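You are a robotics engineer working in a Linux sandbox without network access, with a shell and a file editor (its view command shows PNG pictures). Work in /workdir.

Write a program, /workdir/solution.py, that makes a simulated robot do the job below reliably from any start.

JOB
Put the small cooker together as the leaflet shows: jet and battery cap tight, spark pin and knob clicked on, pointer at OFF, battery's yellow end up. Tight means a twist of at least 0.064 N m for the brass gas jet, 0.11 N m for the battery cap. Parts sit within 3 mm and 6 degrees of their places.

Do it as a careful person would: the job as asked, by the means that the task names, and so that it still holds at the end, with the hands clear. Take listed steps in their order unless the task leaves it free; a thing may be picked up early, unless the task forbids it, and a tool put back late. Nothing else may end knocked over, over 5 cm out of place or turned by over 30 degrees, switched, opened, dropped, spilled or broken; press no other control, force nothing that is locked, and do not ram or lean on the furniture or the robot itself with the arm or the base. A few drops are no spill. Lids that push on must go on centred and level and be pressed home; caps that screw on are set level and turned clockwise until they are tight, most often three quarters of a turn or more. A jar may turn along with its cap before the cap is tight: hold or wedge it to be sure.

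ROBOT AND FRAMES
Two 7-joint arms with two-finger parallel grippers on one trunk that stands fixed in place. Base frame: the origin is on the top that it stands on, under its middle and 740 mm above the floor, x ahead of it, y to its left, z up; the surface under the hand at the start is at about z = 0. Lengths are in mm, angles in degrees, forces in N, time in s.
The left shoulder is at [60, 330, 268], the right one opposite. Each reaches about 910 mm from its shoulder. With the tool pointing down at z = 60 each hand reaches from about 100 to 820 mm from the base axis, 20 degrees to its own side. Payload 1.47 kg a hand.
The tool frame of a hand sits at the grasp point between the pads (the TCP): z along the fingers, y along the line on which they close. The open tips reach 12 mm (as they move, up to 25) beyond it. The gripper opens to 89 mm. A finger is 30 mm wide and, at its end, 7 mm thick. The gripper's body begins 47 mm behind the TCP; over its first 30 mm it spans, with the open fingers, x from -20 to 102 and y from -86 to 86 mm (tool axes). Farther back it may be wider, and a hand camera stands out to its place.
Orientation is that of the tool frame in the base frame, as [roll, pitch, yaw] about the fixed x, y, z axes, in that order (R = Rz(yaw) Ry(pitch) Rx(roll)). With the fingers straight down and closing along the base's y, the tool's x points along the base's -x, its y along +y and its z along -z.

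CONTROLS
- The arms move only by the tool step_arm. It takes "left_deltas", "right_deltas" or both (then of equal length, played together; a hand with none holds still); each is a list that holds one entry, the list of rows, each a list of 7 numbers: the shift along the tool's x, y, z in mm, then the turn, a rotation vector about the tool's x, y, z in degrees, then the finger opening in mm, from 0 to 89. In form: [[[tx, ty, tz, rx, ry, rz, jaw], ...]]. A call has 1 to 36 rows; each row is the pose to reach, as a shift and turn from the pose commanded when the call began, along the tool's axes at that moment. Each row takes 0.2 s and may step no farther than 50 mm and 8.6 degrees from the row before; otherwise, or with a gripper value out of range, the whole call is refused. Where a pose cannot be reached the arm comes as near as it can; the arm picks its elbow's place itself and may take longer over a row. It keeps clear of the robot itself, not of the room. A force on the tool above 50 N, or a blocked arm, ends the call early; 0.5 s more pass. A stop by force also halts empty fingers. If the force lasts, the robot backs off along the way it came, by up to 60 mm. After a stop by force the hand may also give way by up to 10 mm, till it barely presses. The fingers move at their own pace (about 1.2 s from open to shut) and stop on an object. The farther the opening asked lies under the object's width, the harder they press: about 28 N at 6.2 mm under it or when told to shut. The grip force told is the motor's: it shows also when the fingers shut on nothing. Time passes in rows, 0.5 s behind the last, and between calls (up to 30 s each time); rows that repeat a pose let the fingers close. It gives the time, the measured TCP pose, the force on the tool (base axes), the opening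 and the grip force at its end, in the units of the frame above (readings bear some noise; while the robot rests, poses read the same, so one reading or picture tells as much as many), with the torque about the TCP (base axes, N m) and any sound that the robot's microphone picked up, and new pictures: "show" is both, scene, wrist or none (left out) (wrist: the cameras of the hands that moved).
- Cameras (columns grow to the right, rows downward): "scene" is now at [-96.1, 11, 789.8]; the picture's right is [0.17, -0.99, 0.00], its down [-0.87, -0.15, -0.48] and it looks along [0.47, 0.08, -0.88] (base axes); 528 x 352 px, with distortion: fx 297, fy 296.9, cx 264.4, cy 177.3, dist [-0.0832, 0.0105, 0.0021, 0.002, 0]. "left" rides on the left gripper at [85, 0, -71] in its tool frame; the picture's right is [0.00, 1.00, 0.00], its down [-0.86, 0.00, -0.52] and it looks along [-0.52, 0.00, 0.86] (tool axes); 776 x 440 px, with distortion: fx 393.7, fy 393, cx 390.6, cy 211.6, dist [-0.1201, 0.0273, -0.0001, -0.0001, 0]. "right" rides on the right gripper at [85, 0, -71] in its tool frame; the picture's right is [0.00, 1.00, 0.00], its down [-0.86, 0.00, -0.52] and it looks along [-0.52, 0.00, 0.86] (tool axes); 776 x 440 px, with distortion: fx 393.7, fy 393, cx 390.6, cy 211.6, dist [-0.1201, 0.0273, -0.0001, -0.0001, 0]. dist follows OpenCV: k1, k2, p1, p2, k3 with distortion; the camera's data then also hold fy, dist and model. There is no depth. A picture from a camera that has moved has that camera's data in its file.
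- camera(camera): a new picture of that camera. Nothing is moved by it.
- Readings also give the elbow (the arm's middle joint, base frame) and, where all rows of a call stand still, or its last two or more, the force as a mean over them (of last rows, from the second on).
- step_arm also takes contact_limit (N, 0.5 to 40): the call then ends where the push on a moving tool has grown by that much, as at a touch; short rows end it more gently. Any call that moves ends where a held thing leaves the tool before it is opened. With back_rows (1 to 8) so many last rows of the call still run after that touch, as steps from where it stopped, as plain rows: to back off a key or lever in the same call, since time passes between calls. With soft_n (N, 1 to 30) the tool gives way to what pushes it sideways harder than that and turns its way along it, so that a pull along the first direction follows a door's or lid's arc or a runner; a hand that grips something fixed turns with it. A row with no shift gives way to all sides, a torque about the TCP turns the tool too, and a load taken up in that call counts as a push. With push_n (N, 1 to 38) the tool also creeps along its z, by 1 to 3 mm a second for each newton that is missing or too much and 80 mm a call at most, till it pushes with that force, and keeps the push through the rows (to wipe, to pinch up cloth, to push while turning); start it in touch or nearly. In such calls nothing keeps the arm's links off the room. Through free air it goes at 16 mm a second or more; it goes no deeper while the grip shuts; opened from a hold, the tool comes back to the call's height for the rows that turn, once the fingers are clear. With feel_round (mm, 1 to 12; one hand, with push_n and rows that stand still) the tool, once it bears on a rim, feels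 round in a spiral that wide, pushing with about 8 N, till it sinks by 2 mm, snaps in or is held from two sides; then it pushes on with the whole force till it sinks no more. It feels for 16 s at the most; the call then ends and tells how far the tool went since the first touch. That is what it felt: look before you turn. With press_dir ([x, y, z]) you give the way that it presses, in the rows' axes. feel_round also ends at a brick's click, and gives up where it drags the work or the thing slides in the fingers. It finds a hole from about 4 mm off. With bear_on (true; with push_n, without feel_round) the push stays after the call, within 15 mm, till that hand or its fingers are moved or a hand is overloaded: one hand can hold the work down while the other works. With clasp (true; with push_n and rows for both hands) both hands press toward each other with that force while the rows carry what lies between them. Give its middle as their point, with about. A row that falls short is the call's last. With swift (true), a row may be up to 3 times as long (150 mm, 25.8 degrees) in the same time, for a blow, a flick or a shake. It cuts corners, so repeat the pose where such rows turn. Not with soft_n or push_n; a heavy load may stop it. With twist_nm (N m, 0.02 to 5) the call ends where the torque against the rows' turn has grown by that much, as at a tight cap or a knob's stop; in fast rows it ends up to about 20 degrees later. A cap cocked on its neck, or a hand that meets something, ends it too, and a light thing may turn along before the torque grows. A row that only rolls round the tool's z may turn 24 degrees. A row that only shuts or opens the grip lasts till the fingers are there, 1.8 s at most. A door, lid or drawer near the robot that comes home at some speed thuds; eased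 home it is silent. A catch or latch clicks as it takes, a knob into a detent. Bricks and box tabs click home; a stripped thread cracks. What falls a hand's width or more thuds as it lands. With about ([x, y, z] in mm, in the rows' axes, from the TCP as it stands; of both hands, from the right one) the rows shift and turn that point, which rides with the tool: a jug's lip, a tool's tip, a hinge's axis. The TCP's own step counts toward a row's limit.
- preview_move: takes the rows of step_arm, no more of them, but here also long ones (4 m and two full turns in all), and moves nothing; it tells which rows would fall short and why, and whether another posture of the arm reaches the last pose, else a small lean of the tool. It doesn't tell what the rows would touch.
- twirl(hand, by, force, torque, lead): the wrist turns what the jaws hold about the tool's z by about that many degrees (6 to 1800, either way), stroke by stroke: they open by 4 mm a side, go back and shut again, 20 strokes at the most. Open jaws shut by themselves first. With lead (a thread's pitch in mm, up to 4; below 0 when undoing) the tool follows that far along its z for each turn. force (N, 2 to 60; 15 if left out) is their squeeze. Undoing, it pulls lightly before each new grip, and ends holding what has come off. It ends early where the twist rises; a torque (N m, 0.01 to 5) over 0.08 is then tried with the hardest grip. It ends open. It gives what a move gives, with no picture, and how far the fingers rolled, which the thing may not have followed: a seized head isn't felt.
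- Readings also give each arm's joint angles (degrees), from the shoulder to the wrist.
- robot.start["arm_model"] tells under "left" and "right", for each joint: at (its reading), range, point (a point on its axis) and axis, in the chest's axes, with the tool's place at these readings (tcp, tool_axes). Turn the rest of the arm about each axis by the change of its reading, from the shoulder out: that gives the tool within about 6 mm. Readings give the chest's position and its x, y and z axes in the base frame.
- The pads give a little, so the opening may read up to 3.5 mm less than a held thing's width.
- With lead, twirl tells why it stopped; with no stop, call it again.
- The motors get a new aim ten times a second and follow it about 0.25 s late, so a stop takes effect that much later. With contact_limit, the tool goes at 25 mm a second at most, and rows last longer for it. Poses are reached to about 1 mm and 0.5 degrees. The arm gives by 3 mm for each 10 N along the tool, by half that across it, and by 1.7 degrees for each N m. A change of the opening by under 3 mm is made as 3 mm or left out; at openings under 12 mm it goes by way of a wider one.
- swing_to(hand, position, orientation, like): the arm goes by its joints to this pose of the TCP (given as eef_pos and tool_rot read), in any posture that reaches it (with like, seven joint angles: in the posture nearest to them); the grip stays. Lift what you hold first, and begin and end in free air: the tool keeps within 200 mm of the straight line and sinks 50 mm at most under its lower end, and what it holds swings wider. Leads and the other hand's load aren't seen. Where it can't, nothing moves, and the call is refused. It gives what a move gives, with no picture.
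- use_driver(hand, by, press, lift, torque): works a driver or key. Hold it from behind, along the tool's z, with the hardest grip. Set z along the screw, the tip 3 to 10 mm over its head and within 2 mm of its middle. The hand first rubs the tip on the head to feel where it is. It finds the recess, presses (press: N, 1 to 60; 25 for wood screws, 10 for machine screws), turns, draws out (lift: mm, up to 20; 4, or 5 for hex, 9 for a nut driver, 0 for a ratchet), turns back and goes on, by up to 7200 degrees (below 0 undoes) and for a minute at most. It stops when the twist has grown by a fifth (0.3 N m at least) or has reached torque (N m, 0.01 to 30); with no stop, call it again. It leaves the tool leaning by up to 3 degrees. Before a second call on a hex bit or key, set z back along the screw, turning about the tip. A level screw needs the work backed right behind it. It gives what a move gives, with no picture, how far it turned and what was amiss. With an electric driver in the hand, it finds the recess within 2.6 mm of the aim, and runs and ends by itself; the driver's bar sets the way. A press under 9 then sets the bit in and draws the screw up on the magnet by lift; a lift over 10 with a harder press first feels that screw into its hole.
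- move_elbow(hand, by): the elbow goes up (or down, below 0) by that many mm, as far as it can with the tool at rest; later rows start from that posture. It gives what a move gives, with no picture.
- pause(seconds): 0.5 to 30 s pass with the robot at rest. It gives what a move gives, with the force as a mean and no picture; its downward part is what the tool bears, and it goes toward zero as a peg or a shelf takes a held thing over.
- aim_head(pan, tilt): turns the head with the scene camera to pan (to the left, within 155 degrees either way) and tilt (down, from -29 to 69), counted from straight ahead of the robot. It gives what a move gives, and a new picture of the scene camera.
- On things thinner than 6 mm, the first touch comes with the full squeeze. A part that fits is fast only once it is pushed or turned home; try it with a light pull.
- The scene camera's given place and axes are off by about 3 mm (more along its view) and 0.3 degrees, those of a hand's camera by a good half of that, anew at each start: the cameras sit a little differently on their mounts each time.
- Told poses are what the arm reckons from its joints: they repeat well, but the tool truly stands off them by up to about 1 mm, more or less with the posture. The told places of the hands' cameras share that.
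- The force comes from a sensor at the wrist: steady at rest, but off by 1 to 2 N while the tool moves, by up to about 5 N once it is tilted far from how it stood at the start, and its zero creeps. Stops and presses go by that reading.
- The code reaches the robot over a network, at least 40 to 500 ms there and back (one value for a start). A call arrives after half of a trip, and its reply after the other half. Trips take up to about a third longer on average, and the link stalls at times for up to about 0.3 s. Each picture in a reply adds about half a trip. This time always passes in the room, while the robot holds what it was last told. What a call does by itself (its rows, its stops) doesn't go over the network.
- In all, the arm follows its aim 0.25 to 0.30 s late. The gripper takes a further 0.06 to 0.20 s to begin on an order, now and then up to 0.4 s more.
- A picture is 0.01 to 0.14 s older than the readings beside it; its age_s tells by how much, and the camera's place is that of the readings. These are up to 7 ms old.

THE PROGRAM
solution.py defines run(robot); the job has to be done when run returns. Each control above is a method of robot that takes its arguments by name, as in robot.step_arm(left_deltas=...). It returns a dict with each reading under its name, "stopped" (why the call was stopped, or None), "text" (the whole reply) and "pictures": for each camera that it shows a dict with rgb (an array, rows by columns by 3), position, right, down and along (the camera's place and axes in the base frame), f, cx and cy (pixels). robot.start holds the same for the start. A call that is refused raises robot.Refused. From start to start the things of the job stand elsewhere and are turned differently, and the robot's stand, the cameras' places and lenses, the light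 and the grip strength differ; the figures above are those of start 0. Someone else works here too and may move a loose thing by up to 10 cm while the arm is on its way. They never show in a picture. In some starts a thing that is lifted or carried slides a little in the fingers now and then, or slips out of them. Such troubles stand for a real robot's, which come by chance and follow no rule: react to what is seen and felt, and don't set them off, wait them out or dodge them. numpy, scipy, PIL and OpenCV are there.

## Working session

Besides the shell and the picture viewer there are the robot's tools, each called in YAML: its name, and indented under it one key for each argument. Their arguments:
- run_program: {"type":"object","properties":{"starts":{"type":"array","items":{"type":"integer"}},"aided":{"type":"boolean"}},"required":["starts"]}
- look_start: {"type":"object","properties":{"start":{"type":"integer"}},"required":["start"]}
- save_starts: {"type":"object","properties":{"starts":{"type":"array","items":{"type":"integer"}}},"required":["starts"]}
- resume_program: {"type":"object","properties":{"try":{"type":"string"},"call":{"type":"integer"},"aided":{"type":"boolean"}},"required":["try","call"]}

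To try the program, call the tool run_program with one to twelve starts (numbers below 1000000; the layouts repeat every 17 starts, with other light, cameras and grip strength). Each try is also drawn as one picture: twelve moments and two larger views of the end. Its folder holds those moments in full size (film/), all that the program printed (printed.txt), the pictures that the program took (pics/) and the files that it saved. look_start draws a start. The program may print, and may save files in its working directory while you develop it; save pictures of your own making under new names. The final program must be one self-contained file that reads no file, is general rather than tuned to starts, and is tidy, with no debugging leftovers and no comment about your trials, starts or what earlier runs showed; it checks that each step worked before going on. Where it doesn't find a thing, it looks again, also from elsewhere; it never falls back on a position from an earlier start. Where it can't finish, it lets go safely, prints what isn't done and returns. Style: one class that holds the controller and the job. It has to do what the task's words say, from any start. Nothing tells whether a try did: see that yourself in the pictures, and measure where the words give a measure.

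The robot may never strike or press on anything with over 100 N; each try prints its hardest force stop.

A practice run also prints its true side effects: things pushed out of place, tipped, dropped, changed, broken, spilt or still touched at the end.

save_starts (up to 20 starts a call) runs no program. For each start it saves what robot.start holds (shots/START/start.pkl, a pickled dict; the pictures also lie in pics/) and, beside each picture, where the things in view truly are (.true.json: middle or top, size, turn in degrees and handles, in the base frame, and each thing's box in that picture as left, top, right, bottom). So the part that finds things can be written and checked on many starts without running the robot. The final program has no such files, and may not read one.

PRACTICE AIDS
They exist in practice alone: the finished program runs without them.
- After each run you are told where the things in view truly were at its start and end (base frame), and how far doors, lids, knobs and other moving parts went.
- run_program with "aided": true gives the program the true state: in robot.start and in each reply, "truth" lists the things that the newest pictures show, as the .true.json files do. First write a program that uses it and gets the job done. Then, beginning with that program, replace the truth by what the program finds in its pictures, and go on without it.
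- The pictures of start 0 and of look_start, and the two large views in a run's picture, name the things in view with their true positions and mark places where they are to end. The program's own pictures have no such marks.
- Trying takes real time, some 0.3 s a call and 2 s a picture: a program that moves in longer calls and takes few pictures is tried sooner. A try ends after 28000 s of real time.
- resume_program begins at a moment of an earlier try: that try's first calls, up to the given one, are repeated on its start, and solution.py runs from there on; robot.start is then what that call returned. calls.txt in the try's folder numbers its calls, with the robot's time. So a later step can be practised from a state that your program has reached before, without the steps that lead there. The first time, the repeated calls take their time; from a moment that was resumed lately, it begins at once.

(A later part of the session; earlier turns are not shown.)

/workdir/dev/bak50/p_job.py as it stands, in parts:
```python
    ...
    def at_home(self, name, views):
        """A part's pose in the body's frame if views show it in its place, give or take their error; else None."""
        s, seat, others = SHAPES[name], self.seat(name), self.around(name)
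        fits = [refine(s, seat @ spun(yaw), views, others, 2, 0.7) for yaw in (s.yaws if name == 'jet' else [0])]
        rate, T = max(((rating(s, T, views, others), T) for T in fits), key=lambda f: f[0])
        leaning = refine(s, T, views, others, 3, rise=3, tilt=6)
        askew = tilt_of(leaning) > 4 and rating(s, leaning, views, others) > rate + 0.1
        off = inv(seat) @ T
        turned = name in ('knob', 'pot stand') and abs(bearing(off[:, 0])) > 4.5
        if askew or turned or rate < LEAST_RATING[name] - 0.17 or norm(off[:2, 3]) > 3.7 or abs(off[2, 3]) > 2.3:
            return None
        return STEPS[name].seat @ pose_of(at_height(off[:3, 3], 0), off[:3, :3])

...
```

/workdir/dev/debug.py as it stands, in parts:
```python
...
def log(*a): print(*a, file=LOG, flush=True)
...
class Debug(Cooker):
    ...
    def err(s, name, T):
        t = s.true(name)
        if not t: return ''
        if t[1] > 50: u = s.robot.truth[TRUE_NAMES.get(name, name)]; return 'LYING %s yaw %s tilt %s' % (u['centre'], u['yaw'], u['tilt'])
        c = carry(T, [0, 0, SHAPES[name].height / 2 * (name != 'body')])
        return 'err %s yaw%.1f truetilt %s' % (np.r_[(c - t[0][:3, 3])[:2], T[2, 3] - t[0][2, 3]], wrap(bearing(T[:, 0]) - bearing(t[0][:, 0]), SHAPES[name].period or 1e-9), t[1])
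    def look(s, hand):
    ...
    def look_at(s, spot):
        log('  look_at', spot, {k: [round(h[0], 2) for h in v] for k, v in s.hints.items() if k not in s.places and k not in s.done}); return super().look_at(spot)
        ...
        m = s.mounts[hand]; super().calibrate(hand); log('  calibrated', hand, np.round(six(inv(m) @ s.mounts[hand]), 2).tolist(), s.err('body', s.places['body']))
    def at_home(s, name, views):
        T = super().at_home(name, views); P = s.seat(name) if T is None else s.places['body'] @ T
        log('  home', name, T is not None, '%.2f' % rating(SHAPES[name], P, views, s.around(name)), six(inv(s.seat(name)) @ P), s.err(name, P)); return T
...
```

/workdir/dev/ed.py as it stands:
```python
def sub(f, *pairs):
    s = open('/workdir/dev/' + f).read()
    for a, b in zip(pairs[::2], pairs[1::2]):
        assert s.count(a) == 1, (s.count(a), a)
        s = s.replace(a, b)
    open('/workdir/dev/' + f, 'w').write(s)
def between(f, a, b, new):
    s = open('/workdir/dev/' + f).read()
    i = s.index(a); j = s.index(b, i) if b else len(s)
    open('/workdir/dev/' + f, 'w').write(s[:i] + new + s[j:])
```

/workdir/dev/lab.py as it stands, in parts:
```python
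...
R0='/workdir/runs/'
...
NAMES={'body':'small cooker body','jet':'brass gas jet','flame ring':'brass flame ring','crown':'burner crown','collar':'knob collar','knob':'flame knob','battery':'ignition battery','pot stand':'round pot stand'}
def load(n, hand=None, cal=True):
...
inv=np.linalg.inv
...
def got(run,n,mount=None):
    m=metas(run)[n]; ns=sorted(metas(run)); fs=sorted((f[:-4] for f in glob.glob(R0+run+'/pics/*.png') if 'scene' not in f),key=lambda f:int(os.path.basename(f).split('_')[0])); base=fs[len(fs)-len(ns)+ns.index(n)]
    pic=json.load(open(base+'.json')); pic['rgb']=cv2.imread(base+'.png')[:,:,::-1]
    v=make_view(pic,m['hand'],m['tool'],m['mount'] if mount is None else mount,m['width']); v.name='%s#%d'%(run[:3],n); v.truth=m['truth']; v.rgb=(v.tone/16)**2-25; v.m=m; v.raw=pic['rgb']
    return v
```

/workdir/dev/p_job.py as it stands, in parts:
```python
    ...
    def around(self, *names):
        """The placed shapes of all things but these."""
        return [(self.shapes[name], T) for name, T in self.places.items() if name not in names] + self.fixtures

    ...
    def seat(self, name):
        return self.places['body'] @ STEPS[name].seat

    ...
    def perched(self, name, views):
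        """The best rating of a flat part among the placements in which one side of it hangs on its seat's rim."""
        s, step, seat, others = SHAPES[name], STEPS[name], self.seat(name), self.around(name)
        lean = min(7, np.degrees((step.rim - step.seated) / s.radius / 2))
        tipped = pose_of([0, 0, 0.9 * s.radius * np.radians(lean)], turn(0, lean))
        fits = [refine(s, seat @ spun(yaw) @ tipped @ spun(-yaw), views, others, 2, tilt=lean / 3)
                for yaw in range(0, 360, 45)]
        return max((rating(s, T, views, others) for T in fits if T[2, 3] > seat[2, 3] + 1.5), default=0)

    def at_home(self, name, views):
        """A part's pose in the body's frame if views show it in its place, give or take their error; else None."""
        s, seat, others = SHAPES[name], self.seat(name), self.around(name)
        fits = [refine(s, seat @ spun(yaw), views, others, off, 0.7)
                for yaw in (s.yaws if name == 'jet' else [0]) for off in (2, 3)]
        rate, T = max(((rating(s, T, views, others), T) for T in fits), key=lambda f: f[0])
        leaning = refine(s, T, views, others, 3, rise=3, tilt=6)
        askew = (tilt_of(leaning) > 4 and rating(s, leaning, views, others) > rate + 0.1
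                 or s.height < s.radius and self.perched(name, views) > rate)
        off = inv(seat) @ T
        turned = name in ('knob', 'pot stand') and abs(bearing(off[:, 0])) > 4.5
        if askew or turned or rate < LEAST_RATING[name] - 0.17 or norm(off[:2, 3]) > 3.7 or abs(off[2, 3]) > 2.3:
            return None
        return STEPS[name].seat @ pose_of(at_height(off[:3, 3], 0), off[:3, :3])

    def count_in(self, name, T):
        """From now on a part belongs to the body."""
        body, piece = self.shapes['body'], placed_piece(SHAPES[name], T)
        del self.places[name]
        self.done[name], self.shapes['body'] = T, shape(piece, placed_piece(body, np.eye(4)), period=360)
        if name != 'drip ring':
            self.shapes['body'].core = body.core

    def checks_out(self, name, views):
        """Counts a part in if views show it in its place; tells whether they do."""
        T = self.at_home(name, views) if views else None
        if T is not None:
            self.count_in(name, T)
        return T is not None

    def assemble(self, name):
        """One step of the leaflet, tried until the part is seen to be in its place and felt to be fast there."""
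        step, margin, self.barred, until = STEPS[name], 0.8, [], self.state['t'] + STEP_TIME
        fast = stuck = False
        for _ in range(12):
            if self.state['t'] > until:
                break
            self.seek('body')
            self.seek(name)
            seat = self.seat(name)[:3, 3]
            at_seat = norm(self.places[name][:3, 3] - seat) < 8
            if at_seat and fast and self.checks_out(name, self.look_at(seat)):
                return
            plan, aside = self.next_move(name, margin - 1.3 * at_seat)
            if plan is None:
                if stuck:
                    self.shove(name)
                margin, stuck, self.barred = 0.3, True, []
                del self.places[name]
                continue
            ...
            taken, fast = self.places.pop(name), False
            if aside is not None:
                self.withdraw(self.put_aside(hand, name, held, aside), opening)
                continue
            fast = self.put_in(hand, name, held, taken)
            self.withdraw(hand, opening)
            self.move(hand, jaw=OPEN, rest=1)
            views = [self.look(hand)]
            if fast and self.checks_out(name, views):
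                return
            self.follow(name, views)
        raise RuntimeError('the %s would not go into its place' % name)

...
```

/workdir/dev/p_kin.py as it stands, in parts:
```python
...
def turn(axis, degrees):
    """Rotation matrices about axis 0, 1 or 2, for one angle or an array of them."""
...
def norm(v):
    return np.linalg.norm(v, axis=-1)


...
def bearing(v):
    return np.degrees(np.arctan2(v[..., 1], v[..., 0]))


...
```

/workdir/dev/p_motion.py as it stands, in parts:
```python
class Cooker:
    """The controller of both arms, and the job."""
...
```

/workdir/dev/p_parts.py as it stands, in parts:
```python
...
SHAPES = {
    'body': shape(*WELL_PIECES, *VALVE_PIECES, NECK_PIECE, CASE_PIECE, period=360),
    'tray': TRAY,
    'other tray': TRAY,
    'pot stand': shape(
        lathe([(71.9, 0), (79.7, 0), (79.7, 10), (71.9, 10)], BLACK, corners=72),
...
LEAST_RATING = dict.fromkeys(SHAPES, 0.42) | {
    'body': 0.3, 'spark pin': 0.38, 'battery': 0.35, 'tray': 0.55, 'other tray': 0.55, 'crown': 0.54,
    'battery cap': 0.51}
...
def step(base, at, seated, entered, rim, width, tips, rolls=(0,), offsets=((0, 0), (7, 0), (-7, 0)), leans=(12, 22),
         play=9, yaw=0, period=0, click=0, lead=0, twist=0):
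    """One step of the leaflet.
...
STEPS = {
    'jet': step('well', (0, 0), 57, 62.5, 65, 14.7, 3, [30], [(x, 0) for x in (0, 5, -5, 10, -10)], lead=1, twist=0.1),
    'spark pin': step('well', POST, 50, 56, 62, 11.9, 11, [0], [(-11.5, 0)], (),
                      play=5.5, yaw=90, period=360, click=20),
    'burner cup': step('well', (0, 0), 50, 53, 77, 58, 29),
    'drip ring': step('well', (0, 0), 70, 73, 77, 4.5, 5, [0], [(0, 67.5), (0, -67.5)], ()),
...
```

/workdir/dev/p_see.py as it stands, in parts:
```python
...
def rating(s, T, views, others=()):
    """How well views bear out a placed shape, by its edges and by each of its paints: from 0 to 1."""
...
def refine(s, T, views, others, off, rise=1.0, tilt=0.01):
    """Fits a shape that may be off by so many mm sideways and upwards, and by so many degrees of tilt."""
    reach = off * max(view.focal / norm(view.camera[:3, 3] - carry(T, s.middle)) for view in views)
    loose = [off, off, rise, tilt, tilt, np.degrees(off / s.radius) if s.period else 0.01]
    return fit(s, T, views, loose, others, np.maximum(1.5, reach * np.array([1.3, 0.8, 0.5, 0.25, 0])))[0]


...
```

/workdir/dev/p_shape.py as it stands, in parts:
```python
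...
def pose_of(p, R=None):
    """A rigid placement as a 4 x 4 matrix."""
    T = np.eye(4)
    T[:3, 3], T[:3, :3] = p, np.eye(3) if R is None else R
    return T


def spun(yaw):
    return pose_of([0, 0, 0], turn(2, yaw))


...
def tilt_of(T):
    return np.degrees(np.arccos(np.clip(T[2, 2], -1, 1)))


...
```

run_program:
  starts: [313,315,316,317,318,319]
  aided: true

```text
start 313: the program ran to its end; ended at 470 s after 295 calls; force stops 0; side effects: none; picture: runs/058_start313/film.png
truly, at the start (base frame, mm): small cooker body middle [262.0, 96.0, 45.0], turned -173.0 degrees; drip ring middle [402.0, -216.0, 10.0], turned -96.0 degrees; brass flame ring middle [253.0, 382.0, 14.0], turned -90.0 degrees; burner crown middle [253.0, 308.0, 13.0], turned -90.0 degrees; round pot stand middle [398.0, 390.0, 29.0], turned -90.0 degrees; knob collar middle [236.0, -148.0, 9.0], turned 135.0 degrees; ignition battery middle [435.0, -335.0, 29.0], turned -96.0 degrees; brass gas jet middle [296.0, -321.0, 14.0], turned 84.0 degrees; spark pin middle [366.0, -328.0, 26.0], turned 84.0 degrees; flame knob middle [260.0, -229.0, 18.0], turned -30.0 degrees; battery cap middle [231.0, -315.0, 17.0], turned 84.0 degrees; fittings tray middle [344.0, -241.0, 9.0], turned -96.0 degrees; leaflet middle [618.0, 85.0, 133.0], turned -90.0 degrees; burner tray middle [353.0, 390.0, 7.0], turned -90.0 degrees
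truly, at the end (base frame, mm): small cooker body middle [262.0, 96.0, 45.0], turned -173.0 degrees; burner cup middle [318.0, 105.0, 71.0], turned 7.0 degrees; drip ring middle [320.0, 103.0, 76.0], turned -49.0 degrees; brass flame ring middle [319.0, 105.0, 94.0], turned -91.0 degrees; burner crown middle [319.0, 104.0, 105.0], turned 157.0 degrees; round pot stand middle [321.0, 102.0, 95.0], turned -83.0 degrees; knob collar middle [236.0, -148.0, 9.0], turned 135.0 degrees; ignition battery middle [435.0, -335.0, 29.0], turned -96.0 degrees; brass gas jet middle [296.0, -321.0, 14.0], turned 84.0 degrees; spark pin middle [366.0, -328.0, 26.0], turned 84.0 degrees; flame knob middle [260.0, -229.0, 18.0], turned -30.0 degrees; battery cap middle [231.0, -315.0, 17.0], turned 84.0 degrees; burner tray middle [353.0, 390.0, 7.0], turned -90.0 degrees; fittings tray middle [344.0, -241.0, 9.0], turned -96.0 degrees; leaflet middle [618.0, 85.0, 133.0], turned -90.0 degrees
drip ring tries 2 felt 0
flame ring tries 5 felt 0
done 5 calls 295 elbow gap 224 fold 179 real 507

start 315: the program ran to its end; ended at 398 s after 247 calls; force stops 0; side effects: none; picture: runs/058_start315/film.png
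truly, at the start (base frame, mm): small cooker body middle [307.0, 177.0, 45.0], turned -7.0 degrees; burner cup middle [62.0, 579.0, 21.0], turned -17.0 degrees; drip ring middle [387.0, -126.0, 10.0], turned -104.0 degrees; brass flame ring middle [106.0, 497.0, 10.0], turned -90.0 degrees; burner crown middle [253.0, 408.0, 13.0], turned -90.0 degrees; round pot stand middle [398.0, 490.0, 29.0], turned -90.0 degrees; knob collar middle [244.0, -54.0, 9.0], turned -149.0 degrees; ignition battery middle [402.0, -249.0, 29.0], turned -104.0 degrees; brass gas jet middle [267.0, -215.0, 14.0], turned 76.0 degrees; spark pin middle [335.0, -232.0, 26.0], turned 76.0 degrees; flame knob middle [251.0, -136.0, 18.0], turned -54.0 degrees; battery cap middle [204.0, -199.0, 17.0], turned 76.0 degrees; burner tray middle [353.0, 490.0, 7.0], turned -90.0 degrees; fittings tray middle [326.0, -142.0, 9.0], turned -104.0 degrees; leaflet middle [619.0, 225.0, 133.0], turned -90.0 degrees
truly, at the end (base frame, mm): small cooker body middle [307.0, 177.0, 45.0], turned -7.0 degrees; burner cup middle [249.0, 184.0, 71.0], turned -30.0 degrees; drip ring middle [250.0, 184.0, 76.0], turned -163.0 degrees; brass flame ring middle [249.0, 184.0, 94.0], turned 163.0 degrees; burner crown middle [249.0, 184.0, 105.0], turned -93.0 degrees; round pot stand middle [251.0, 186.0, 95.0], turned -97.0 degrees; knob collar middle [244.0, -54.0, 9.0], turned -149.0 degrees; ignition battery middle [402.0, -249.0, 29.0], turned -104.0 degrees; brass gas jet middle [267.0, -215.0, 14.0], turned 76.0 degrees; spark pin middle [335.0, -232.0, 26.0], turned 76.0 degrees; flame knob middle [251.0, -136.0, 18.0], turned -54.0 degrees; battery cap middle [204.0, -199.0, 17.0], turned 76.0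 degrees; burner tray middle [353.0, 490.0, 7.0], turned -90.0 degrees; leaflet middle [619.0, 225.0, 133.0], turned -90.0 degrees; fittings tray middle [326.0, -142.0, 9.0], turned -104.0 degrees
drip ring tries 2 felt 0
done 5 calls 247 elbow gap 135 fold 178 real 435

start 316: the program ran to its end; ended at 404 s after 250 calls; force stops 0; side effects: none; picture: runs/058_start316/film.png
truly, at the start (base frame, mm): small cooker body middle [307.0, -127.0, 45.0], turned 22.0 degrees; burner cup middle [253.0, 268.0, 25.0], turned -90.0 degrees; drip ring middle [371.0, -394.0, 10.0], turned 74.0 degrees; brass flame ring middle [88.0, 200.0, 10.0], turned 180.0 degrees; burner crown middle [253.0, 108.0, 13.0], turned -90.0 degrees; round pot stand middle [398.0, 190.0, 29.0], turned -90.0 degrees; knob collar middle [231.0, -370.0, 9.0], turned 102.0 degrees; ignition battery middle [447.0, -531.0, 29.0], turned -92.0 degrees; brass gas jet middle [308.0, -527.0, 14.0], turned 88.0 degrees; spark pin middle [378.0, -529.0, 26.0], turned 88.0 degrees; flame knob middle [224.0, -450.0, 18.0], turned 49.0 degrees; battery cap middle [243.0, -525.0, 17.0], turned 88.0 degrees; leaflet middle [618.0, -115.0, 133.0], turned -90.0 degrees; burner tray middle [353.0, 190.0, 7.0], turned -90.0 degrees
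truly, at the end (base frame, mm): small cooker body middle [307.0, -127.0, 45.0], turned 22.0 degrees; drip ring middle [254.0, -147.0, 76.0], turned 179.0 degrees; brass flame ring middle [254.0, -150.0, 94.0], turned 149.0 degrees; burner crown middle [254.0, -149.0, 105.0], turned -72.0 degrees; round pot stand middle [254.0, -145.0, 95.0], turned -158.0 degrees; knob collar middle [231.0, -370.0, 9.0], turned 102.0 degrees; ignition battery middle [447.0, -531.0, 29.0], turned -92.0 degrees; brass gas jet middle [308.0, -527.0, 14.0], turned 88.0 degrees; spark pin middle [378.0, -529.0, 26.0], turned 88.0 degrees; flame knob middle [224.0, -450.0, 18.0], turned 49.0 degrees; battery cap middle [243.0, -525.0, 17.0], turned 88.0 degrees; fittings tray middle [350.0, -443.0, 9.0], turned -92.0 degrees; burner tray middle [353.0, 190.0, 7.0], turned -90.0 degrees
drip ring tries 2 felt 0
crown tries 2 felt 0
done 5 calls 250 elbow gap 319 fold 176 real 456

start 317: the program ran to its end; ended at 495 s after 264 calls; force stops 0; side effects: none; picture: runs/058_start317/film.png
truly, at the start (base frame, mm): small cooker body middle [315.0, -132.0, 45.0], turned -89.0 degrees; burner cup middle [132.0, 184.0, 21.0], turned -163.0 degrees; drip ring middle [412.0, -417.0, 10.0], turned -103.0 degrees; brass flame ring middle [230.0, 289.0, 15.0], turned -102.0 degrees; burner crown middle [253.0, 108.0, 13.0], turned -90.0 degrees; round pot stand middle [398.0, 190.0, 29.0], turned -90.0 degrees; knob collar middle [259.0, -381.0, 9.0], turned -94.0 degrees; ignition battery middle [432.0, -551.0, 29.0], turned -94.0 degrees; brass gas jet middle [292.0, -541.0, 14.0], turned 86.0 degrees; spark pin middle [362.0, -546.0, 26.0], turned 86.0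 degrees; flame knob middle [279.0, -467.0, 18.0], turned -168.0 degrees; battery cap middle [228.0, -536.0, 17.0], turned 86.0 degrees; leaflet middle [628.0, -104.0, 133.0], turned -89.0 degrees; burner tray middle [353.0, 190.0, 7.0], turned -90.0 degrees; fittings tray middle [338.0, -459.0, 9.0], turned -94.0 degrees
truly, at the end (base frame, mm): small cooker body middle [315.0, -132.0, 45.0], turned -89.0 degrees; burner cup middle [314.0, -75.0, 71.0], turned 125.0 degrees; drip ring middle [315.0, -78.0, 80.0], turned -13.0 degrees; brass flame ring middle [315.0, -75.0, 94.0], turned -78.0 degrees; burner crown middle [314.0, -75.0, 105.0], turned -76.0 degrees; round pot stand middle [316.0, -79.0, 95.0], turned -89.0 degrees; knob collar middle [259.0, -381.0, 9.0], turned -94.0 degrees; ignition battery middle [432.0, -551.0, 29.0], turned -94.0 degrees; brass gas jet middle [292.0, -541.0, 14.0], turned 86.0 degrees; spark pin middle [362.0, -546.0, 26.0], turned 86.0 degrees; flame knob middle [279.0, -467.0, 18.0], turned -168.0 degrees; battery cap middle [228.0, -536.0, 17.0], turned 86.0 degrees; fittings tray middle [338.0, -459.0, 9.0], turned -94.0 degrees; burner tray middle [353.0, 190.0, 7.0], turned -90.0 degrees
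flame ring tries 3 felt 0
done 5 calls 264 elbow gap 400 fold 176 real 499

start 318: the program ran to its end; ended at 437 s after 281 calls; force stops 0; side effects: none; picture: runs/058_start318/film.png
truly, at the start (base frame, mm): small cooker body middle [248.0, 85.0, 45.0], turned -171.0 degrees; drip ring middle [358.0, -210.0, 10.0], turned -90.0 degrees; brass flame ring middle [197.0, 398.0, 14.0], turned -90.0 degrees; burner crown middle [197.0, 324.0, 13.0], turned -90.0 degrees; round pot stand middle [342.0, 405.0, 29.0], turned -90.0 degrees; knob collar middle [182.0, -160.0, 9.0], turned 24.0 degrees; ignition battery middle [403.0, -325.0, 29.0], turned -90.0 degrees; brass gas jet middle [263.0, -325.0, 14.0], turned 90.0 degrees; spark pin middle [333.0, -325.0, 26.0], turned 90.0 degrees; flame knob middle [218.0, -250.0, 18.0], turned -40.0 degrees; battery cap middle [198.0, -325.0, 17.0], turned 90.0 degrees; leaflet middle [571.0, 72.0, 133.0], turned -92.0 degrees; fittings tray middle [303.0, -240.0, 9.0], turned -90.0 degrees; burner tray middle [297.0, 405.0, 7.0], turned -90.0 degrees
truly, at the end (base frame, mm): small cooker body middle [248.0, 85.0, 45.0], turned -171.0 degrees; burner cup middle [305.0, 95.0, 71.0], turned 63.0 degrees; drip ring middle [304.0, 95.0, 76.0], turned -59.0 degrees; brass flame ring middle [305.0, 96.0, 94.0], turned 42.0 degrees; burner crown middle [305.0, 96.0, 105.0], turned 177.0 degrees; round pot stand middle [305.0, 95.0, 95.0], turned -171.0 degrees; knob collar middle [182.0, -160.0, 9.0], turned 24.0 degrees; ignition battery middle [403.0, -325.0, 29.0], turned -90.0 degrees; brass gas jet middle [263.0, -325.0, 14.0], turned 90.0 degrees; spark pin middle [333.0, -325.0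, 26.0], turned 90.0 degrees; flame knob middle [218.0, -250.0, 18.0], turned -40.0 degrees; battery cap middle [198.0, -325.0, 17.0], turned 90.0 degrees; burner tray middle [297.0, 405.0, 7.0], turned -90.0 degrees; fittings tray middle [303.0, -240.0, 9.0], turned -90.0 degrees; leaflet middle [571.0, 72.0, 133.0], turned -92.0 degrees
drip ring tries 2 felt 0
pot stand tries 2 felt 0
done 5 calls 281 elbow gap 224 fold 175 real 471

start 319: the program ran to its end; ended at 549 s after 360 calls; force stops 0; side effects: none; picture: runs/058_start319/film.png
truly, at the start (base frame, mm): small cooker body middle [237.0, -111.0, 45.0], turned 174.0 degrees; burner cup middle [202.0, 342.0, 21.0], turned -89.0 degrees; drip ring middle [403.0, -415.0, 10.0], turned -118.0 degrees; brass flame ring middle [49.0, 194.0, 10.0], turned 169.0 degrees; burner crown middle [253.0, 108.0, 13.0], turned -90.0 degrees; round pot stand middle [398.0, 190.0, 29.0], turned -90.0 degrees; knob collar middle [262.0, -364.0, 9.0], turned 20.0 degrees; ignition battery middle [441.0, -541.0, 29.0], turned -91.0 degrees; brass gas jet middle [301.0, -538.0, 14.0], turned 89.0 degrees; spark pin middle [371.0, -540.0, 26.0], turned 89.0 degrees; flame knob middle [258.0, -462.0, 18.0], turned -41.0 degrees; battery cap middle [236.0, -536.0, 17.0], turned 89.0 degrees; leaflet middle [629.0, -113.0, 133.0], turned -89.0 degrees; fittings tray middle [344.0, -454.0, 9.0], turned -91.0 degrees; burner tray middle [353.0, 190.0, 7.0], turned -90.0 degrees
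truly, at the end (base frame, mm): small cooker body middle [237.0, -111.0, 45.0], turned 174.0 degrees; burner cup middle [294.0, -118.0, 71.0], turned -50.0 degrees; drip ring middle [293.0, -118.0, 76.0], turned -29.0 degrees; brass flame ring middle [294.0, -117.0, 94.0], turned 33.0 degrees; burner crown middle [294.0, -118.0, 105.0], turned -117.0 degrees; round pot stand middle [292.0, -119.0, 95.0], turned -96.0 degrees; knob collar middle [262.0, -364.0, 9.0], turned 20.0 degrees; ignition battery middle [441.0, -541.0, 29.0], turned -91.0 degrees; spark pin middle [371.0, -540.0, 26.0], turned 89.0 degrees; flame knob middle [258.0, -462.0, 18.0], turned -41.0 degrees; battery cap middle [236.0, -536.0, 17.0], turned 89.0 degrees; fittings tray middle [344.0, -454.0, 9.0], turned -91.0 degrees; burner tray middle [353.0, 190.0, 7.0], turned -90.0 degrees
flame ring tries 2 felt 0
pot stand tries 3 felt 66
done 5 calls 360 elbow gap 374 fold 174 real 581
```

```bash
cd /workdir/runs; for s in 313 315 316 317 318 319; do echo $s; grep "  home \|PERCH" 058_start$s/log.txt | sed 's/  */ /g; s/yaw-\?0\.0 //; s/truetilt/tt/' | cut -c1-120 | grep -v "burner cup"; done; cd ../dev;  ./lg 58 317 "drip ring" 45
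```

```text
313
 PERCH drip ring [-0.1 -2.8 0. ]
 home drip ring False 0.37 [-0. 0. 0. 0. 0. 0.] err [-0.5 2.8 1. ] tt 3
 home drip ring False 0.42 [-0. 0. 0. 0. 0. 0.] err [-0.5 2.8 1. ] tt 3
 home drip ring True 0.66 [-1. -0.3 0. -0. 0. -0. ] err [ 0.2 0.4 -0.1] tt 0
 PERCH flame ring [0.9 2.1 0. ]
 home flame ring False 0.41 [-0. 0. 0. 0. -0. 0.] err [-2.2 -1.1 1. ] tt 8
 home flame ring False 0.40 [-0. 0. 0. 0. -0. 0.] err [-2.2 -1.1 1. ] tt 8
 home flame ring True 0.79 [-0.4 -0.4 0. -0. 0. 0. ] err [-0.6 -0.4 0.1] tt 0
 PERCH crown [1.1 1.9 0. ]
 home crown True 0.70 [ 0. 0.5 -0. -0. 0. -0. ] err [-0.8 -0.2 0. ] tt 0
 PERCH pot stand [ 0.4 -2.6 0. ]
 home pot stand True 0.56 [-2.2 2.6 0. 0. 0. -0.4] err [-0.5 -0. -0. ] yaw-0.1 tt 0
315
 PERCH drip ring [2.7 0.8 0. ]
 home drip ring False 0.41 [ 0. 0. 0. -0. 0. 0.] err [-2.8 -1.3 0.9] tt 3
 home drip ring False 0.36 [ 0. 0. 0. -0. 0. 0.] err [-2.8 -1.3 0.9] tt 3
 home drip ring True 0.66 [-0.2 0.3 -0. -0. 0. 0. ] err [-0.1 0.3 -0.1] tt 0
 PERCH flame ring [-1.9 2.4 0. ]
 home flame ring True 0.82 [-0.4 0.3 -0. 0. 0. 0. ] err [ 0.4 0.4 -0.1] tt 0
 PERCH crown [ 2.4 -2. 0. ]
 home crown True 0.82 [-0.5 0.7 0. -0. 0. 0. ] err [ 0.4 0.5 -0.1] tt 0
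 PERCH pot stand [0.8 2.3 0. ]
 home pot stand True 0.76 [ 0.7 2.6 -0. 0. -0. -0.1] err [-0.2 0.1 -0.1] tt 0
316
 PERCH drip ring [2.7 0.7 0. ]
 home drip ring False 0.48 [ 0. 0. -0. 0. -0. -0.] err [-2.7 -0.9 0.9] tt 2
 home drip ring False 0.46 [ 0. 0. -0. 0. -0. -0.] err [-2.7 -0.9 0.9] tt 2
 home drip ring True 0.77 [-0.7 0.8 0. -0. 0. 0. ] err [ 0.5 -0.5 -0. ] tt 0
 PERCH flame ring [ 0.3 -2.9 0. ]
 home flame ring True 0.77 [-1.3 -1.4 0. -0. 0. 0. ] err [ 0.2 0.7 -0. ] tt 0
 PERCH crown [ 0.6 -3. 0. ]
 home crown True 0.87 [-0.8 0.1 0. -0. -0. 0. ] err [-0.2 0. -0.1] tt 0
 PERCH pot stand [-0.1 2.3 0. ]
 home pot stand True 0.64 [ 0.6 2.7 0. -0. 0. -0.2] err [ 0.2 -0.5 -0.1] yaw-0.2 tt 0
317
 PERCH drip ring [ 0.9 -2.8 0. ]
 home drip ring False 0.35 [ 0. -0. 0. 0. 0. 0.] err [-1.4 3.5 1. ] tt 3
 home drip ring True 0.43 [ 1.8 0.1 0. 0. -0. -0. ] err [-1.3 1.8 1. ] tt 3
 PERCH flame ring [ 0. -2. 0.]
 home flame ring False 0.36 [ 0. 0. 0. -0. -0. 0.] err [-1.2 0.5 1. ] tt 8
 home flame ring False 0.39 [ 0. 0. 0. -0. -0. 0.] err [-1.2 0.5 1. ] tt 8
 home flame ring True 0.88 [-0.7 0.4 -0. 0. -0. -0. ] err [-1.3 0.7 0.2] tt 0
 PERCH crown [2.2 1. 0. ]
 home crown True 0.61 [ 0.4 0. 0. -0. 0. -0. ] err [ 0. -1. -0.] tt 0
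 PERCH pot stand [2.7 0.5 0. ]
 home pot stand True 0.74 [ 2.9 1.8 0. 0. -0. -0.1] err [-0.3 -0.1 0.1] yaw0.2 tt 0
318
 PERCH drip ring [-1.7 -2.1 0. ]
 home drip ring False 0.45 [ 0. 0. 0. -0. -0. 0.] err [1. 1.9 1. ] tt 2
 home drip ring False 0.40 [ 0. 0. 0. -0. -0. 0.] err [1. 1.9 1. ] tt 2
 home drip ring True 0.63 [-0.1 -1.1 0. -0. 0. 0. ] err [0.1 0.8 0.1] tt 0
 PERCH flame ring [-1. 1.8 0. ]
 home flame ring True 0.85 [ 0.2 -2.3 0. -0. 0. -0. ] err [-0.3 0.7 0. ] tt 0
 PERCH crown [-0.1 -2.1 0. ]
 home crown True 0.68 [ 0.1 -2. 0. -0. -0. 0. ] err [-0.4 -0.3 0. ] tt 0
 PERCH pot stand [0.6 2.9 0. ]
 home pot stand False 0.16 [ 0. 0. 0. 0. 0. -0.] err [-2.1 -5.3 1.9] yaw0.8 tt 5
 home pot stand False 0.20 [ 0. 0. 0. 0. 0. -0.] err [-2.1 -5.3 1.9] yaw0.8 tt 5
 home pot stand True 0.58 [-0.1 -1. 0. -0. 0. -0.1] err [-0.5 0.4 0. ] yaw-0.2 tt 0
319
 PERCH drip ring [ 1.2 -2.3 0. ]
 home drip ring True 0.51 [1. 1.5 0. 0. 0. 0. ] err [-1.8 0.6 1.1] tt 2
 PERCH flame ring [ 0.7 -2.9 0. ]
 home flame ring False 0.32 [ 0. 0. 0. 0. -0. -0.] err [-0.7 2.9 2. ] tt 9
 home flame ring False 0.26 [ 0. 0. 0. 0. -0. -0.] err [-0.7 2.9 2. ] tt 9
 home flame ring True 0.78 [ 0.2 -0.2 0. -0. -0. -0. ] err [-0.1 -0. 0.3] tt 0
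 PERCH crown [-0.7 2. 0. ]
 home crown True 0.76 [ 0.4 0.9 0. -0. 0. 0. ] err [-0. 0. 0.2] tt 0
 PERCH pot stand [0.6 2.8 0. ]
 home pot stand False 0.13 [-0. 0. 0. -0. 0. 0.] err [-3.7 -1.5 3.1] yaw-0.1 tt 5
 home pot stand False 0.22 [-0. 0. 0. -0. 0. 0.] err [-3.7 -1.5 3.1] yaw0.9 tt 5
 home pot stand True 0.60 [ 2. 2.1 -0. 0. 0. 0.3] err [-0.2 0.5 -0. ] yaw0.3 tt 0
STEP drip ring call 118 real 297
 plan drip ring m 0.8 to [313.6 -75. 70. ] right [-0. -67.5 29.6] lean 0 cost 28 0.4s
 see drip ring 0.79 True [411.9 -416.3 3.8] yaw-88.7 err [-0.1 0.7 -0.2] tt 0 [125]
 see drip ring 0.76 True [411.9 -416.3 3.9] yaw-88.7 err [-0.1 0.7 -0.1] tt 0 [125, 127]
 see drip ring 0.74 True [412. -416.3 4. ] yaw-88.7 err [-0. 0.7 -0. ] tt 0 [125, 127, 129]
 grip drip ring True
 held drip ring [-0.4 -67.4 30.2] was [-0.1 -67.5 29.4] lean [-0.3 -0.4 0.3] err [-1.5 0.6 1.4] tt 1
 held drip ring [-0.5 -67.4 30.2] was [-0.4 -67.4 30.2] lean [-0. 0. 0.] err [-0.4 1. 0.9] tt 0
 PERCH drip ring [0.9 -2.8 0. ]
 home drip ring False 0.35 [0. -0. 0. 0. 0. 0.] err [-1.4 3.5 1. ] tt 3
 see drip ring 0.59 True [313.6 -78. 70.3] yaw-89.0 tilt0.1 err [-1.4 -0. 1.3] tt 3 [145]
 look_at [313.6 -74.5 70. ] {}
 home drip ring True 0.43 [1.8 0.1 0. 0. -0. -0. ] err [-1.3 1.8 1. ] tt 3
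```

```bash
cd /workdir/dev; cat > t62.py <<'E'
from lab import *
exec(open(D+'p_motion.py').read()+open(D+'p_job.py').read())
import re
from multiprocessing import Pool
def cases(names):
    for f in sorted(glob.glob(R0+'0[345]*/log.txt')):
        run=f.split('/')[-2]
        if int(run[:3])<33 or not os.path.exists(R0+run+'/meta.pkl'): continue
        last=[]; two=False
        for l in open(f):
            m=re.match(r'   #(\d+) look',l)
            if m: last.append(int(m.group(1)))
            if l.startswith('  look_at'): two=len(last)
            m=re.match(r'  home (.*?) (True|False) (\S+).*truetilt (\d+)',l)
            if m and m.group(1) in names: yield run,last[-2:] if two==len(last)-2 else last[-1:],m.group(1),m.group(2),int(m.group(4))
def cooker(m):
    c=Cooker.__new__(Cooker); c.places=dict(m['places']); c.done={}; c.shapes=dict(SHAPES); c.fixtures=[]
    for k,T in m['done'].items(): c.places[k]=None; c.count_in(k,T)
    return c
def one(c):
    run,ns,name,ok,tt=c
    views=[got(run,n) for n in ns]; v=views[-1]
    k=cooker(v.m); s=SHAPES[name]; others=k.around(name); seat=k.seat(name); step=STEPS[name]
    lv=[refine(s,seat,views,others,o,r) for o,r in ((2,.7),(3,.7),(2,.2),(3,.2))]
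    lv=np.array([[rating(s,T,views,others),*(inv(seat)@T)[:3,3]] for T in lv])
    lean=min(7,np.degrees((step.rim-step.seated)/s.radius/2)); out=[]
    for shift in (0,-2.5):
        tipped=pose_of([0,shift,0.9*s.radius*np.radians(lean)],turn(0,lean))
        fits=[refine(s,seat@spun(yaw)@tipped@spun(-yaw),views,others,2,tilt=lean/3) for yaw in range(0,360,45)]
        out.append([[rating(s,T,views,others),tilt_of(T),*(inv(seat)@T)[:3,3]] for T in fits])
    t=v.m['truth'][NAMES.get(name,name)]
    return run,ns,name,ok,tt,t['centre'][2],lv,np.array(out)
if __name__=='__main__':
    with Pool(2) as p: res=p.map(one,list(cases(('drip ring',))))
    pickle.dump(res,open('/tmp/t62.pkl','wb'))
E
time OMP_NUM_THREADS=1 OPENBLAS_NUM_THREADS=1 timeout 570 python3 t62.py
cat > t63.py <<'E'
import pickle, numpy as np
np.set_printoptions(precision=2, suppress=True, linewidth=170)
res=pickle.load(open('/tmp/t62.pkl','rb'))
def f(r):
    lv,out=r[6:]; p=[(o[:,0]*(o[:,4]>1.5)).max() for o in out]; a=lv[:2,0].max(); b=lv[2:,0].max()
    return np.array([a,b,lv[lv[:2,0].argmax(),3],p[0]-a,p[1]-a,p[0]-b,p[1]-b])
g=np.array([f(r) for r in res if r[4]==0]); print(len(g)); print(g.min(0)); print(np.sort(g,0)[-3:])
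for r in res:
    if r[4]: print(r[:6],f(r))
E
python3 t63.py
python3 - <<'E'
import glob,re,numpy as np
d={}
for f in glob.glob('/workdir/runs/0[345]*/log.txt'):
    if not 38<=int(f.split('/')[-2][:3])<=57: continue
    for l in open(f):
        m=re.match(r'  home (.*?) True \S+ \[(.*?)\] err \[(.*?)\]',l)
        if m: d.setdefault(m.group(1),[]).append([np.hypot(*map(float,m.group(2).split()[:2])),np.hypot(*map(float,m.group(3).split()[:2]))])
for k,v in d.items(): v=np.array(v); print(k,len(v),'off med %.1f top'%np.median(v[:,0]),np.sort(v[:,0])[-4:].round(1),'err med %.1f'%np.median(v[:,1]))
E
```

```text
84
[ 0.59  0.59 -0.65 -0.79 -0.79 -0.79 -0.79]
[[ 0.79  0.79  0.12 -0.09 -0.07 -0.09 -0.07]
 [ 0.79  0.79  0.12 -0.09 -0.07 -0.09 -0.06]
 [ 0.79  0.79  0.21 -0.09 -0.05 -0.09 -0.05]]
('038_start108', [228], 'drip ring', 'True', 2, 78.0) [0.64 0.56 1.67 0.08 0.08 0.16 0.16]
('046_start129', [321, 324], 'drip ring', 'True', 3, 80.0) [0.54 0.48 1.78 0.04 0.19 0.1  0.25]
('046_start133', [395, 398], 'drip ring', 'False', 3, 80.0) [0.57 0.44 2.81 0.   0.14 0.13 0.27]
('046_start139', [392, 395], 'drip ring', 'True', 2, 79.0) [0.58 0.55 1.43 0.18 0.18 0.21 0.2 ]
('046_start148', [354, 357], 'drip ring', 'True', 2, 78.0) [0.5  0.46 1.46 0.1  0.13 0.15 0.18]
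('058_start313', [127], 'drip ring', 'False', 3, 80.0) [0.58 0.46 2.4  0.03 0.18 0.15 0.29]
('058_start313', [131, 134], 'drip ring', 'False', 3, 80.0) [0.56 0.46 2.98 0.01 0.11 0.12 0.22]
('058_start315', [137], 'drip ring', 'False', 3, 80.0) [0.63 0.49 2.6  0.03 0.16 0.17 0.3 ]
('058_start315', [140, 143], 'drip ring', 'False', 3, 80.0) [0.51 0.48 2.57 0.06 0.2  0.1  0.24]
('058_start316', [131], 'drip ring', 'False', 2, 79.0) [0.63 0.62 1.87 0.09 0.13 0.1  0.14]
('058_start316', [134, 137], 'drip ring', 'False', 2, 79.0) [0.62 0.51 1.9  0.   0.14 0.11 0.24]
('058_start317', [145], 'drip ring', 'False', 3, 80.0) [0.51 0.43 2.16 0.03 0.15 0.1  0.23]
('058_start317', [148, 151], 'drip ring', 'True', 3, 80.0) [ 0.55  0.46  2.11 -0.02  0.18  0.08  0.27]
('058_start318', [125], 'drip ring', 'False', 2, 78.0) [0.46 0.47 0.41 0.2  0.2  0.19 0.19]
('058_start318', [129, 132], 'drip ring', 'False', 2, 78.0) [0.57 0.51 1.35 0.08 0.08 0.14 0.13]
('058_start319', [136], 'drip ring', 'True', 2, 79.0) [ 0.53  0.53  0.71 -0.02  0.08 -0.02  0.08]
jet 66 off med 0.2 top [0.8 0.8 0.9 1.1] err med 0.6
spark pin 55 off med 0.4 top [0.7 0.7 0.7 0.7] err med 0.6
burner cup 74 off med 0.6 top [1.  1.  1.  1.1] err med 0.5
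drip ring 73 off med 0.6 top [1.1 1.2 1.5 1.5] err med 0.8
flame ring 56 off med 0.6 top [1.4 1.4 1.5 1.5] err med 0.5
crown 55 off med 0.5 top [1.1 1.2 1.4 2. ] err med 0.5
collar 54 off med 0.6 top [1.1 1.1 1.2 1.3] err med 0.6
knob 54 off med 0.5 top [1.3 1.4 1.6 2.8] err med 0.6
battery 59 off med 0.5 top [1.2 1.4 1.5 1.5] err med 0.6
battery cap 65 off med 0.9 top [1.7 1.8 2.5 2.6] err med 0.8
pot stand 66 off med 0.6 top [1.3 1.8 2.3 2.3] err med 0.5
real	0m47.487s
user	1m29.375s
sys	0m1.892s
```

```bash
cd /workdir/dev; python3 - <<'E'
from ed import sub
sub('p_job.py', '''        tipped = pose_of([0, 0, 0.9 * s.radius * np.radians(lean)], turn(0, lean))
        fits = [refine(s, seat @ spun(yaw) @ tipped @ spun(-yaw), views, others, 2, tilt=lean / 3)
                for yaw in range(0, 360, 45)]
''', '''        tipped = [pose_of([0, aside, 0.9 * s.radius * np.radians(lean)], turn(0, lean)) for aside in (0, -2.5)]
        fits = [refine(s, seat @ spun(yaw) @ T @ spun(-yaw), views, others, 2, tilt=lean / 3)
                for T in tipped for yaw in range(0, 360, 45)]
''')
sub('p_job.py', '''    def at_home(self, name, views):
        """A part's pose in the body's frame if views show it in its place, give or take their error; else None."""
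''', '''    def at_home(self, name, views, slack):
        """A part's pose in the body's frame if views show it in its place, a flat one within slack; else None."""
''')
sub('p_job.py', '''        askew = (tilt_of(leaning) > 4 and rating(s, leaning, views, others) > rate + 0.1
                 or s.height < s.radius and self.perched(name, views) > rate)
        off = inv(seat) @ T
''', '''        askew = tilt_of(leaning) > 4 and rating(s, leaning, views, others) > rate + 0.1
        off = inv(seat) @ T
        if s.height < s.radius and (norm(off[:2, 3]) > slack or self.perched(name, views) > rate):
            return None
''')
sub('p_job.py', '''    def checks_out(self, name, views):
        """Counts a part in if views show it in its place; tells whether they do."""
        T = self.at_home(name, views) if views else None
''', '''    def checks_out(self, name, views, slack):
        """Counts a part in if views show it in its place; tells whether they do."""
        T = self.at_home(name, views, slack) if views else None
''')
sub('p_job.py', '''        for _ in range(12):
            if self.state['t'] > until:
''', '''        for slack in np.linspace(2.3, 5.6, 12):
            if self.state['t'] > until:
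''')
sub('p_job.py', "self.checks_out(name, self.look_at(seat)):", "self.checks_out(name, self.look_at(seat), slack):")
sub('p_job.py', "self.checks_out(name, views):", "self.checks_out(name, views, slack):")
sub('debug.py', """    def at_home(s, name, views):
        T = super().at_home(name, views);""", """    def at_home(s, name, views, slack):
        T = super().at_home(name, views, slack);""")
E
grep -n "def perched" -A 80 p_job.py
```

```text
521:    def perched(self, name, views):
522-        """The best rating of a flat part among the placements in which one side of it hangs on its seat's rim."""
523-        s, step, seat, others = SHAPES[name], STEPS[name], self.seat(name), self.around(name)
524-        lean = min(7, np.degrees((step.rim - step.seated) / s.radius / 2))
525-        tipped = [pose_of([0, aside, 0.9 * s.radius * np.radians(lean)], turn(0, lean)) for aside in (0, -2.5)]
526-        fits = [refine(s, seat @ spun(yaw) @ T @ spun(-yaw), views, others, 2, tilt=lean / 3)
527-                for T in tipped for yaw in range(0, 360, 45)]
528-        return max((rating(s, T, views, others) for T in fits if T[2, 3] > seat[2, 3] + 1.5), default=0)
529-
530-    def at_home(self, name, views, slack):
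531-        """A part's pose in the body's frame if views show it in its place, a flat one within slack; else None."""
532-        s, seat, others = SHAPES[name], self.seat(name), self.around(name)
533-        fits = [refine(s, seat @ spun(yaw), views, others, off, 0.7)
534-                for yaw in (s.yaws if name == 'jet' else [0]) for off in (2, 3)]
535-        rate, T = max(((rating(s, T, views, others), T) for T in fits), key=lambda f: f[0])
536-        leaning = refine(s, T, views, others, 3, rise=3, tilt=6)
537-        askew = tilt_of(leaning) > 4 and rating(s, leaning, views, others) > rate + 0.1
538-        off = inv(seat) @ T
539-        if s.height < s.radius and (norm(off[:2, 3]) > slack or self.perched(name, views) > rate):
540-            return None
541-        turned = name in ('knob', 'pot stand') and abs(bearing(off[:, 0])) > 4.5
542-        if askew or turned or rate < LEAST_RATING[name] - 0.17 or norm(off[:2, 3]) > 3.7 or abs(off[2, 3]) > 2.3:
543-            return None
544-        return STEPS[name].seat @ pose_of(at_height(off[:3, 3], 0), off[:3, :3])
545-
546-    def count_in(self, name, T):
547-        """From now on a part belongs to the body."""
548-        body, piece = self.shapes['body'], placed_piece(SHAPES[name], T)
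549-        del self.places[name]
550-        self.done[name], self.shapes['body'] = T, shape(piece, placed_piece(body, np.eye(4)), period=360)
551-        if name != 'drip ring':
552-            self.shapes['body'].core = body.core
553-
554-    def checks_out(self, name, views, slack):
555-        """Counts a part in if views show it in its place; tells whether they do."""
556-        T = self.at_home(name, views, slack) if views else None
557-        if T is not None:
558-            self.count_in(name, T)
559-        return T is not None
560-
561-    def assemble(self, name):
562-        """One step of the leaflet, tried until the part is seen to be in its place and felt to be fast there."""
563-        step, margin, self.barred, until = STEPS[name], 0.8, [], self.state['t'] + STEP_TIME
564-        fast = stuck = False
565-        for slack in np.linspace(2.3, 5.6, 12):
566-            if self.state['t'] > until:
567-                break
568-            self.seek('body')
569-            self.seek(name)
570-            seat = self.seat(name)[:3, 3]
571-            at_seat = norm(self.places[name][:3, 3] - seat) < 8
572-            if at_seat and fast and self.checks_out(name, self.look_at(seat), slack):
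573-                return
574-            plan, aside = self.next_move(name, margin - 1.3 * at_seat)
575-            if plan is None:
576-                if stuck:
577-                    self.shove(name)
578-                margin, stuck, self.barred = 0.3, True, []
579-                del self.places[name]
580-                continue
581-            hand, hold, ways = plan
582-            opening = self.width(name, hold) + step.play
583-            self.make_room(hand, [self.places[name][1, 3], seat[1]])
584-            held = self.grip(hand, name, hold, margin - 1.3 * at_seat) if self.go(hand, ways) else None
585-            self.handled.add(name)
586-            if held is None:
587-                if self.state['stopped']:
588-                    margin, stuck = margin + 1.5, True
589-                self.withdraw(hand, opening)
590-                continue
591-            taken, fast = self.places.pop(name), False
592-            if aside is not None:
593-                self.withdraw(self.put_aside(hand, name, held, aside), opening)
594-                continue
595-            fast = self.put_in(hand, name, held, taken)
596-            self.withdraw(hand, opening)
597-            self.move(hand, jaw=OPEN, rest=1)
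598-            views = [self.look(hand)]
599-            if fast and self.checks_out(name, views, slack):
600-                return
601-            self.follow(name, views)
```

```bash
cd /workdir/dev; python3 - <<'E'
from ed import sub
sub('p_job.py', '''        """A part's pose in the body's frame if views show it in its place, a flat one within slack; else None."""
''', '''        """A part's pose in the body's frame if views show it in its place; else None.

        A flat part has play in its seat, so it is judged more strictly; slack (0 to 1) allows for the views' error."""
''')
sub('p_job.py', '''        askew = tilt_of(leaning) > 4 and rating(s, leaning, views, others) > rate + 0.1
        off = inv(seat) @ T
        if s.height < s.radius and (norm(off[:2, 3]) > slack or self.perched(name, views) > rate):
            return None
        turned = name in ('knob', 'pot stand') and abs(bearing(off[:, 0])) > 4.5
        if askew or turned or rate < LEAST_RATING[name] - 0.17 or norm(off[:2, 3]) > 3.7 or abs(off[2, 3]) > 2.3:
''', '''        flat, off = s.height < s.radius, inv(seat) @ T
        askew = (tilt_of(leaning) > 4 and rating(s, leaning, views, others) > rate + 0.1
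                 or flat and self.perched(name, views) > rate + 0.1 * slack)
        astray = norm(off[:2, 3]) > 3.7 - 1.4 * flat * (1 - slack) or abs(off[2, 3]) > 2.3
        turned = name in ('knob', 'pot stand') and abs(bearing(off[:, 0])) > 4.5
        if askew or astray or turned or rate < LEAST_RATING[name] - 0.17:
''')
sub('p_job.py', '''        for slack in np.linspace(2.3, 5.6, 12):
''', '''        for slack in np.minimum(np.arange(12) / 6, 1):
''')
E
TOP="{'perch':1,'burner cup':0,'drip ring':0,'flame ring':0,'crown':0,'collar':0,'pot stand':0}" ./mk; ./lg 58 313 "flame ring" 70 | tail -62
```

```text
STEP flame ring call 157 real 346
 plan flame ring m 0.8 to [318.3 103.9 83.9] left [9. 0. 31.6] lean 12 cost 447 1.9s
 see flame ring 0.85 True [252.8 381.8 3.9] yaw-172.8 err [-0.2 -0.2 -0.1] tt 0 [160]
 see flame ring 0.89 True [252.6 381.8 3.9] yaw-172.8 err [-0.4 -0.2 -0.1] tt 0 [160, 162]
 see flame ring 0.86 True [252.5 381.7 3.9] yaw-172.8 err [-0.5 -0.3 -0.1] tt 0 [160, 162, 164]
 grip flame ring True
 see flame ring 0.85 True [252.7 380.7 3.9] yaw-172.8 err [-0.3 -0.3 -0.1] tt 0 [171]
 plan flame ring m 0.8 to [318.3 103.9 83.9] left [9. 0. 31.6] lean 12 cost 442 1.5s
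 see flame ring 0.84 True [252.9 380.9 3.9] yaw-172.8 err [-0.1 -0.1 -0.1] tt 0 [174]
 see flame ring 0.88 True [252.8 380.8 3.9] yaw-172.8 err [-0.2 -0.2 -0.1] tt 0 [174, 176]
 see flame ring 0.87 True [252.7 380.7 3.9] yaw-172.8 err [-0.3 -0.3 -0.1] tt 0 [174, 176, 178]
 grip flame ring True
 see flame ring 0.84 True [253.7 380. 3.9] yaw-172.8 err [-0.3 0. -0.1] tt 0 [186]
 plan flame ring m 0.8 to [318.3 103.9 83.9] left [9. 0. 31.6] lean 12 cost 442 1.5s
 see flame ring 0.84 True [253.3 380. 3.9] yaw-172.8 err [-0.7 -0. -0.1] tt 0 [189]
 see flame ring 0.32 False [253.4 380. 3.8] yaw-172.8 err [-1.6 -70. -0.2] tt 0 [189, 191]
 see flame ring 0.82 True [254.8 441.8 3.7] err [-0.2 -8.2 -0.3] tt 0 [191]
 grip flame ring False
 plan flame ring m 0.8 to [318.3 103.9 83.9] left [-0. 0. 31.3] lean 0 cost 171 0.7s
 see flame ring 0.81 True [255.3 450.2 3.4] err [0.3 0.2 -0.6] tt 0 [197]
 see flame ring 0.89 True [255.3 450.3 3.9] yaw-172.8 err [0.3 0.3 -0.1] tt 0 [197, 199]
 see flame ring 0.90 True [255.2 450.2 3.9] yaw-172.8 err [0.2 0.2 -0.1] tt 0 [197, 199, 201]
 grip flame ring True
 held flame ring [-0.5 0. 31.4] was [-0.3 0. 31.4] lean [0. -0. 0.] err [-0.4 -0.3 0.4] tt 0
 held flame ring [-0.5 0. 31.4] was [-0.5 0. 31.4] lean [0. 0. 0.] err [-0.8 0.1 0.2] tt 0
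 PERCH flame ring [0.9 2.1 0. ]
 home flame ring False 0.41 [-0. 0. 0. 0. -0. 0.] err [-2.2 -1.1 1. ] tt 8
 see flame ring 0.84 True [319.4 106.8 87.6] yaw-0.2 tilt7.9 err [-1.1 0.6 4.6] tt 8 [217]
 look_at [317.8 103.9 84. ] {}
 home flame ring False 0.40 [-0. 0. 0. 0. -0. 0.] err [-2.2 -1.1 1. ] tt 8
 plan flame ring m -0.5 to [317.8 103.9 84. ] left [-0. 0. 31.3] lean 0 cost 115 1.2s
 see flame ring 0.85 True [319.9 106.8 87.5] yaw-173.0 tilt7.9 err [-0.6 0.6 4.5] tt 8 [226]
 see flame ring 0.85 True [319.8 106.8 87.6] yaw-172.9 tilt7.9 err [-0.7 0.6 4.6] tt 8 [226, 229]
 see flame ring 0.84 True [319.9 107. 87.6] yaw-172.9 tilt7.9 err [-0.7 0.8 4.6] tt 8 [226, 229, 231]
 grip flame ring True
 held flame ring [-0.1 0. 31.4] was [0.1 0. 31.4] lean [0. -0. -0.] err [-0. -0.1 1. ] tt 1
 held flame ring [0.1 0.1 31.4] was [-0.1 0. 31.4] lean [0. -0. -0.] err [-0.8 0.7 0.2] tt 0
 enter flame ring True foot 84.7 calls 1
 home flame ring True 0.79 [-0.4 -0.4 0. -0. 0. 0. ] err [-0.6 -0.4 0.1] tt 0
```

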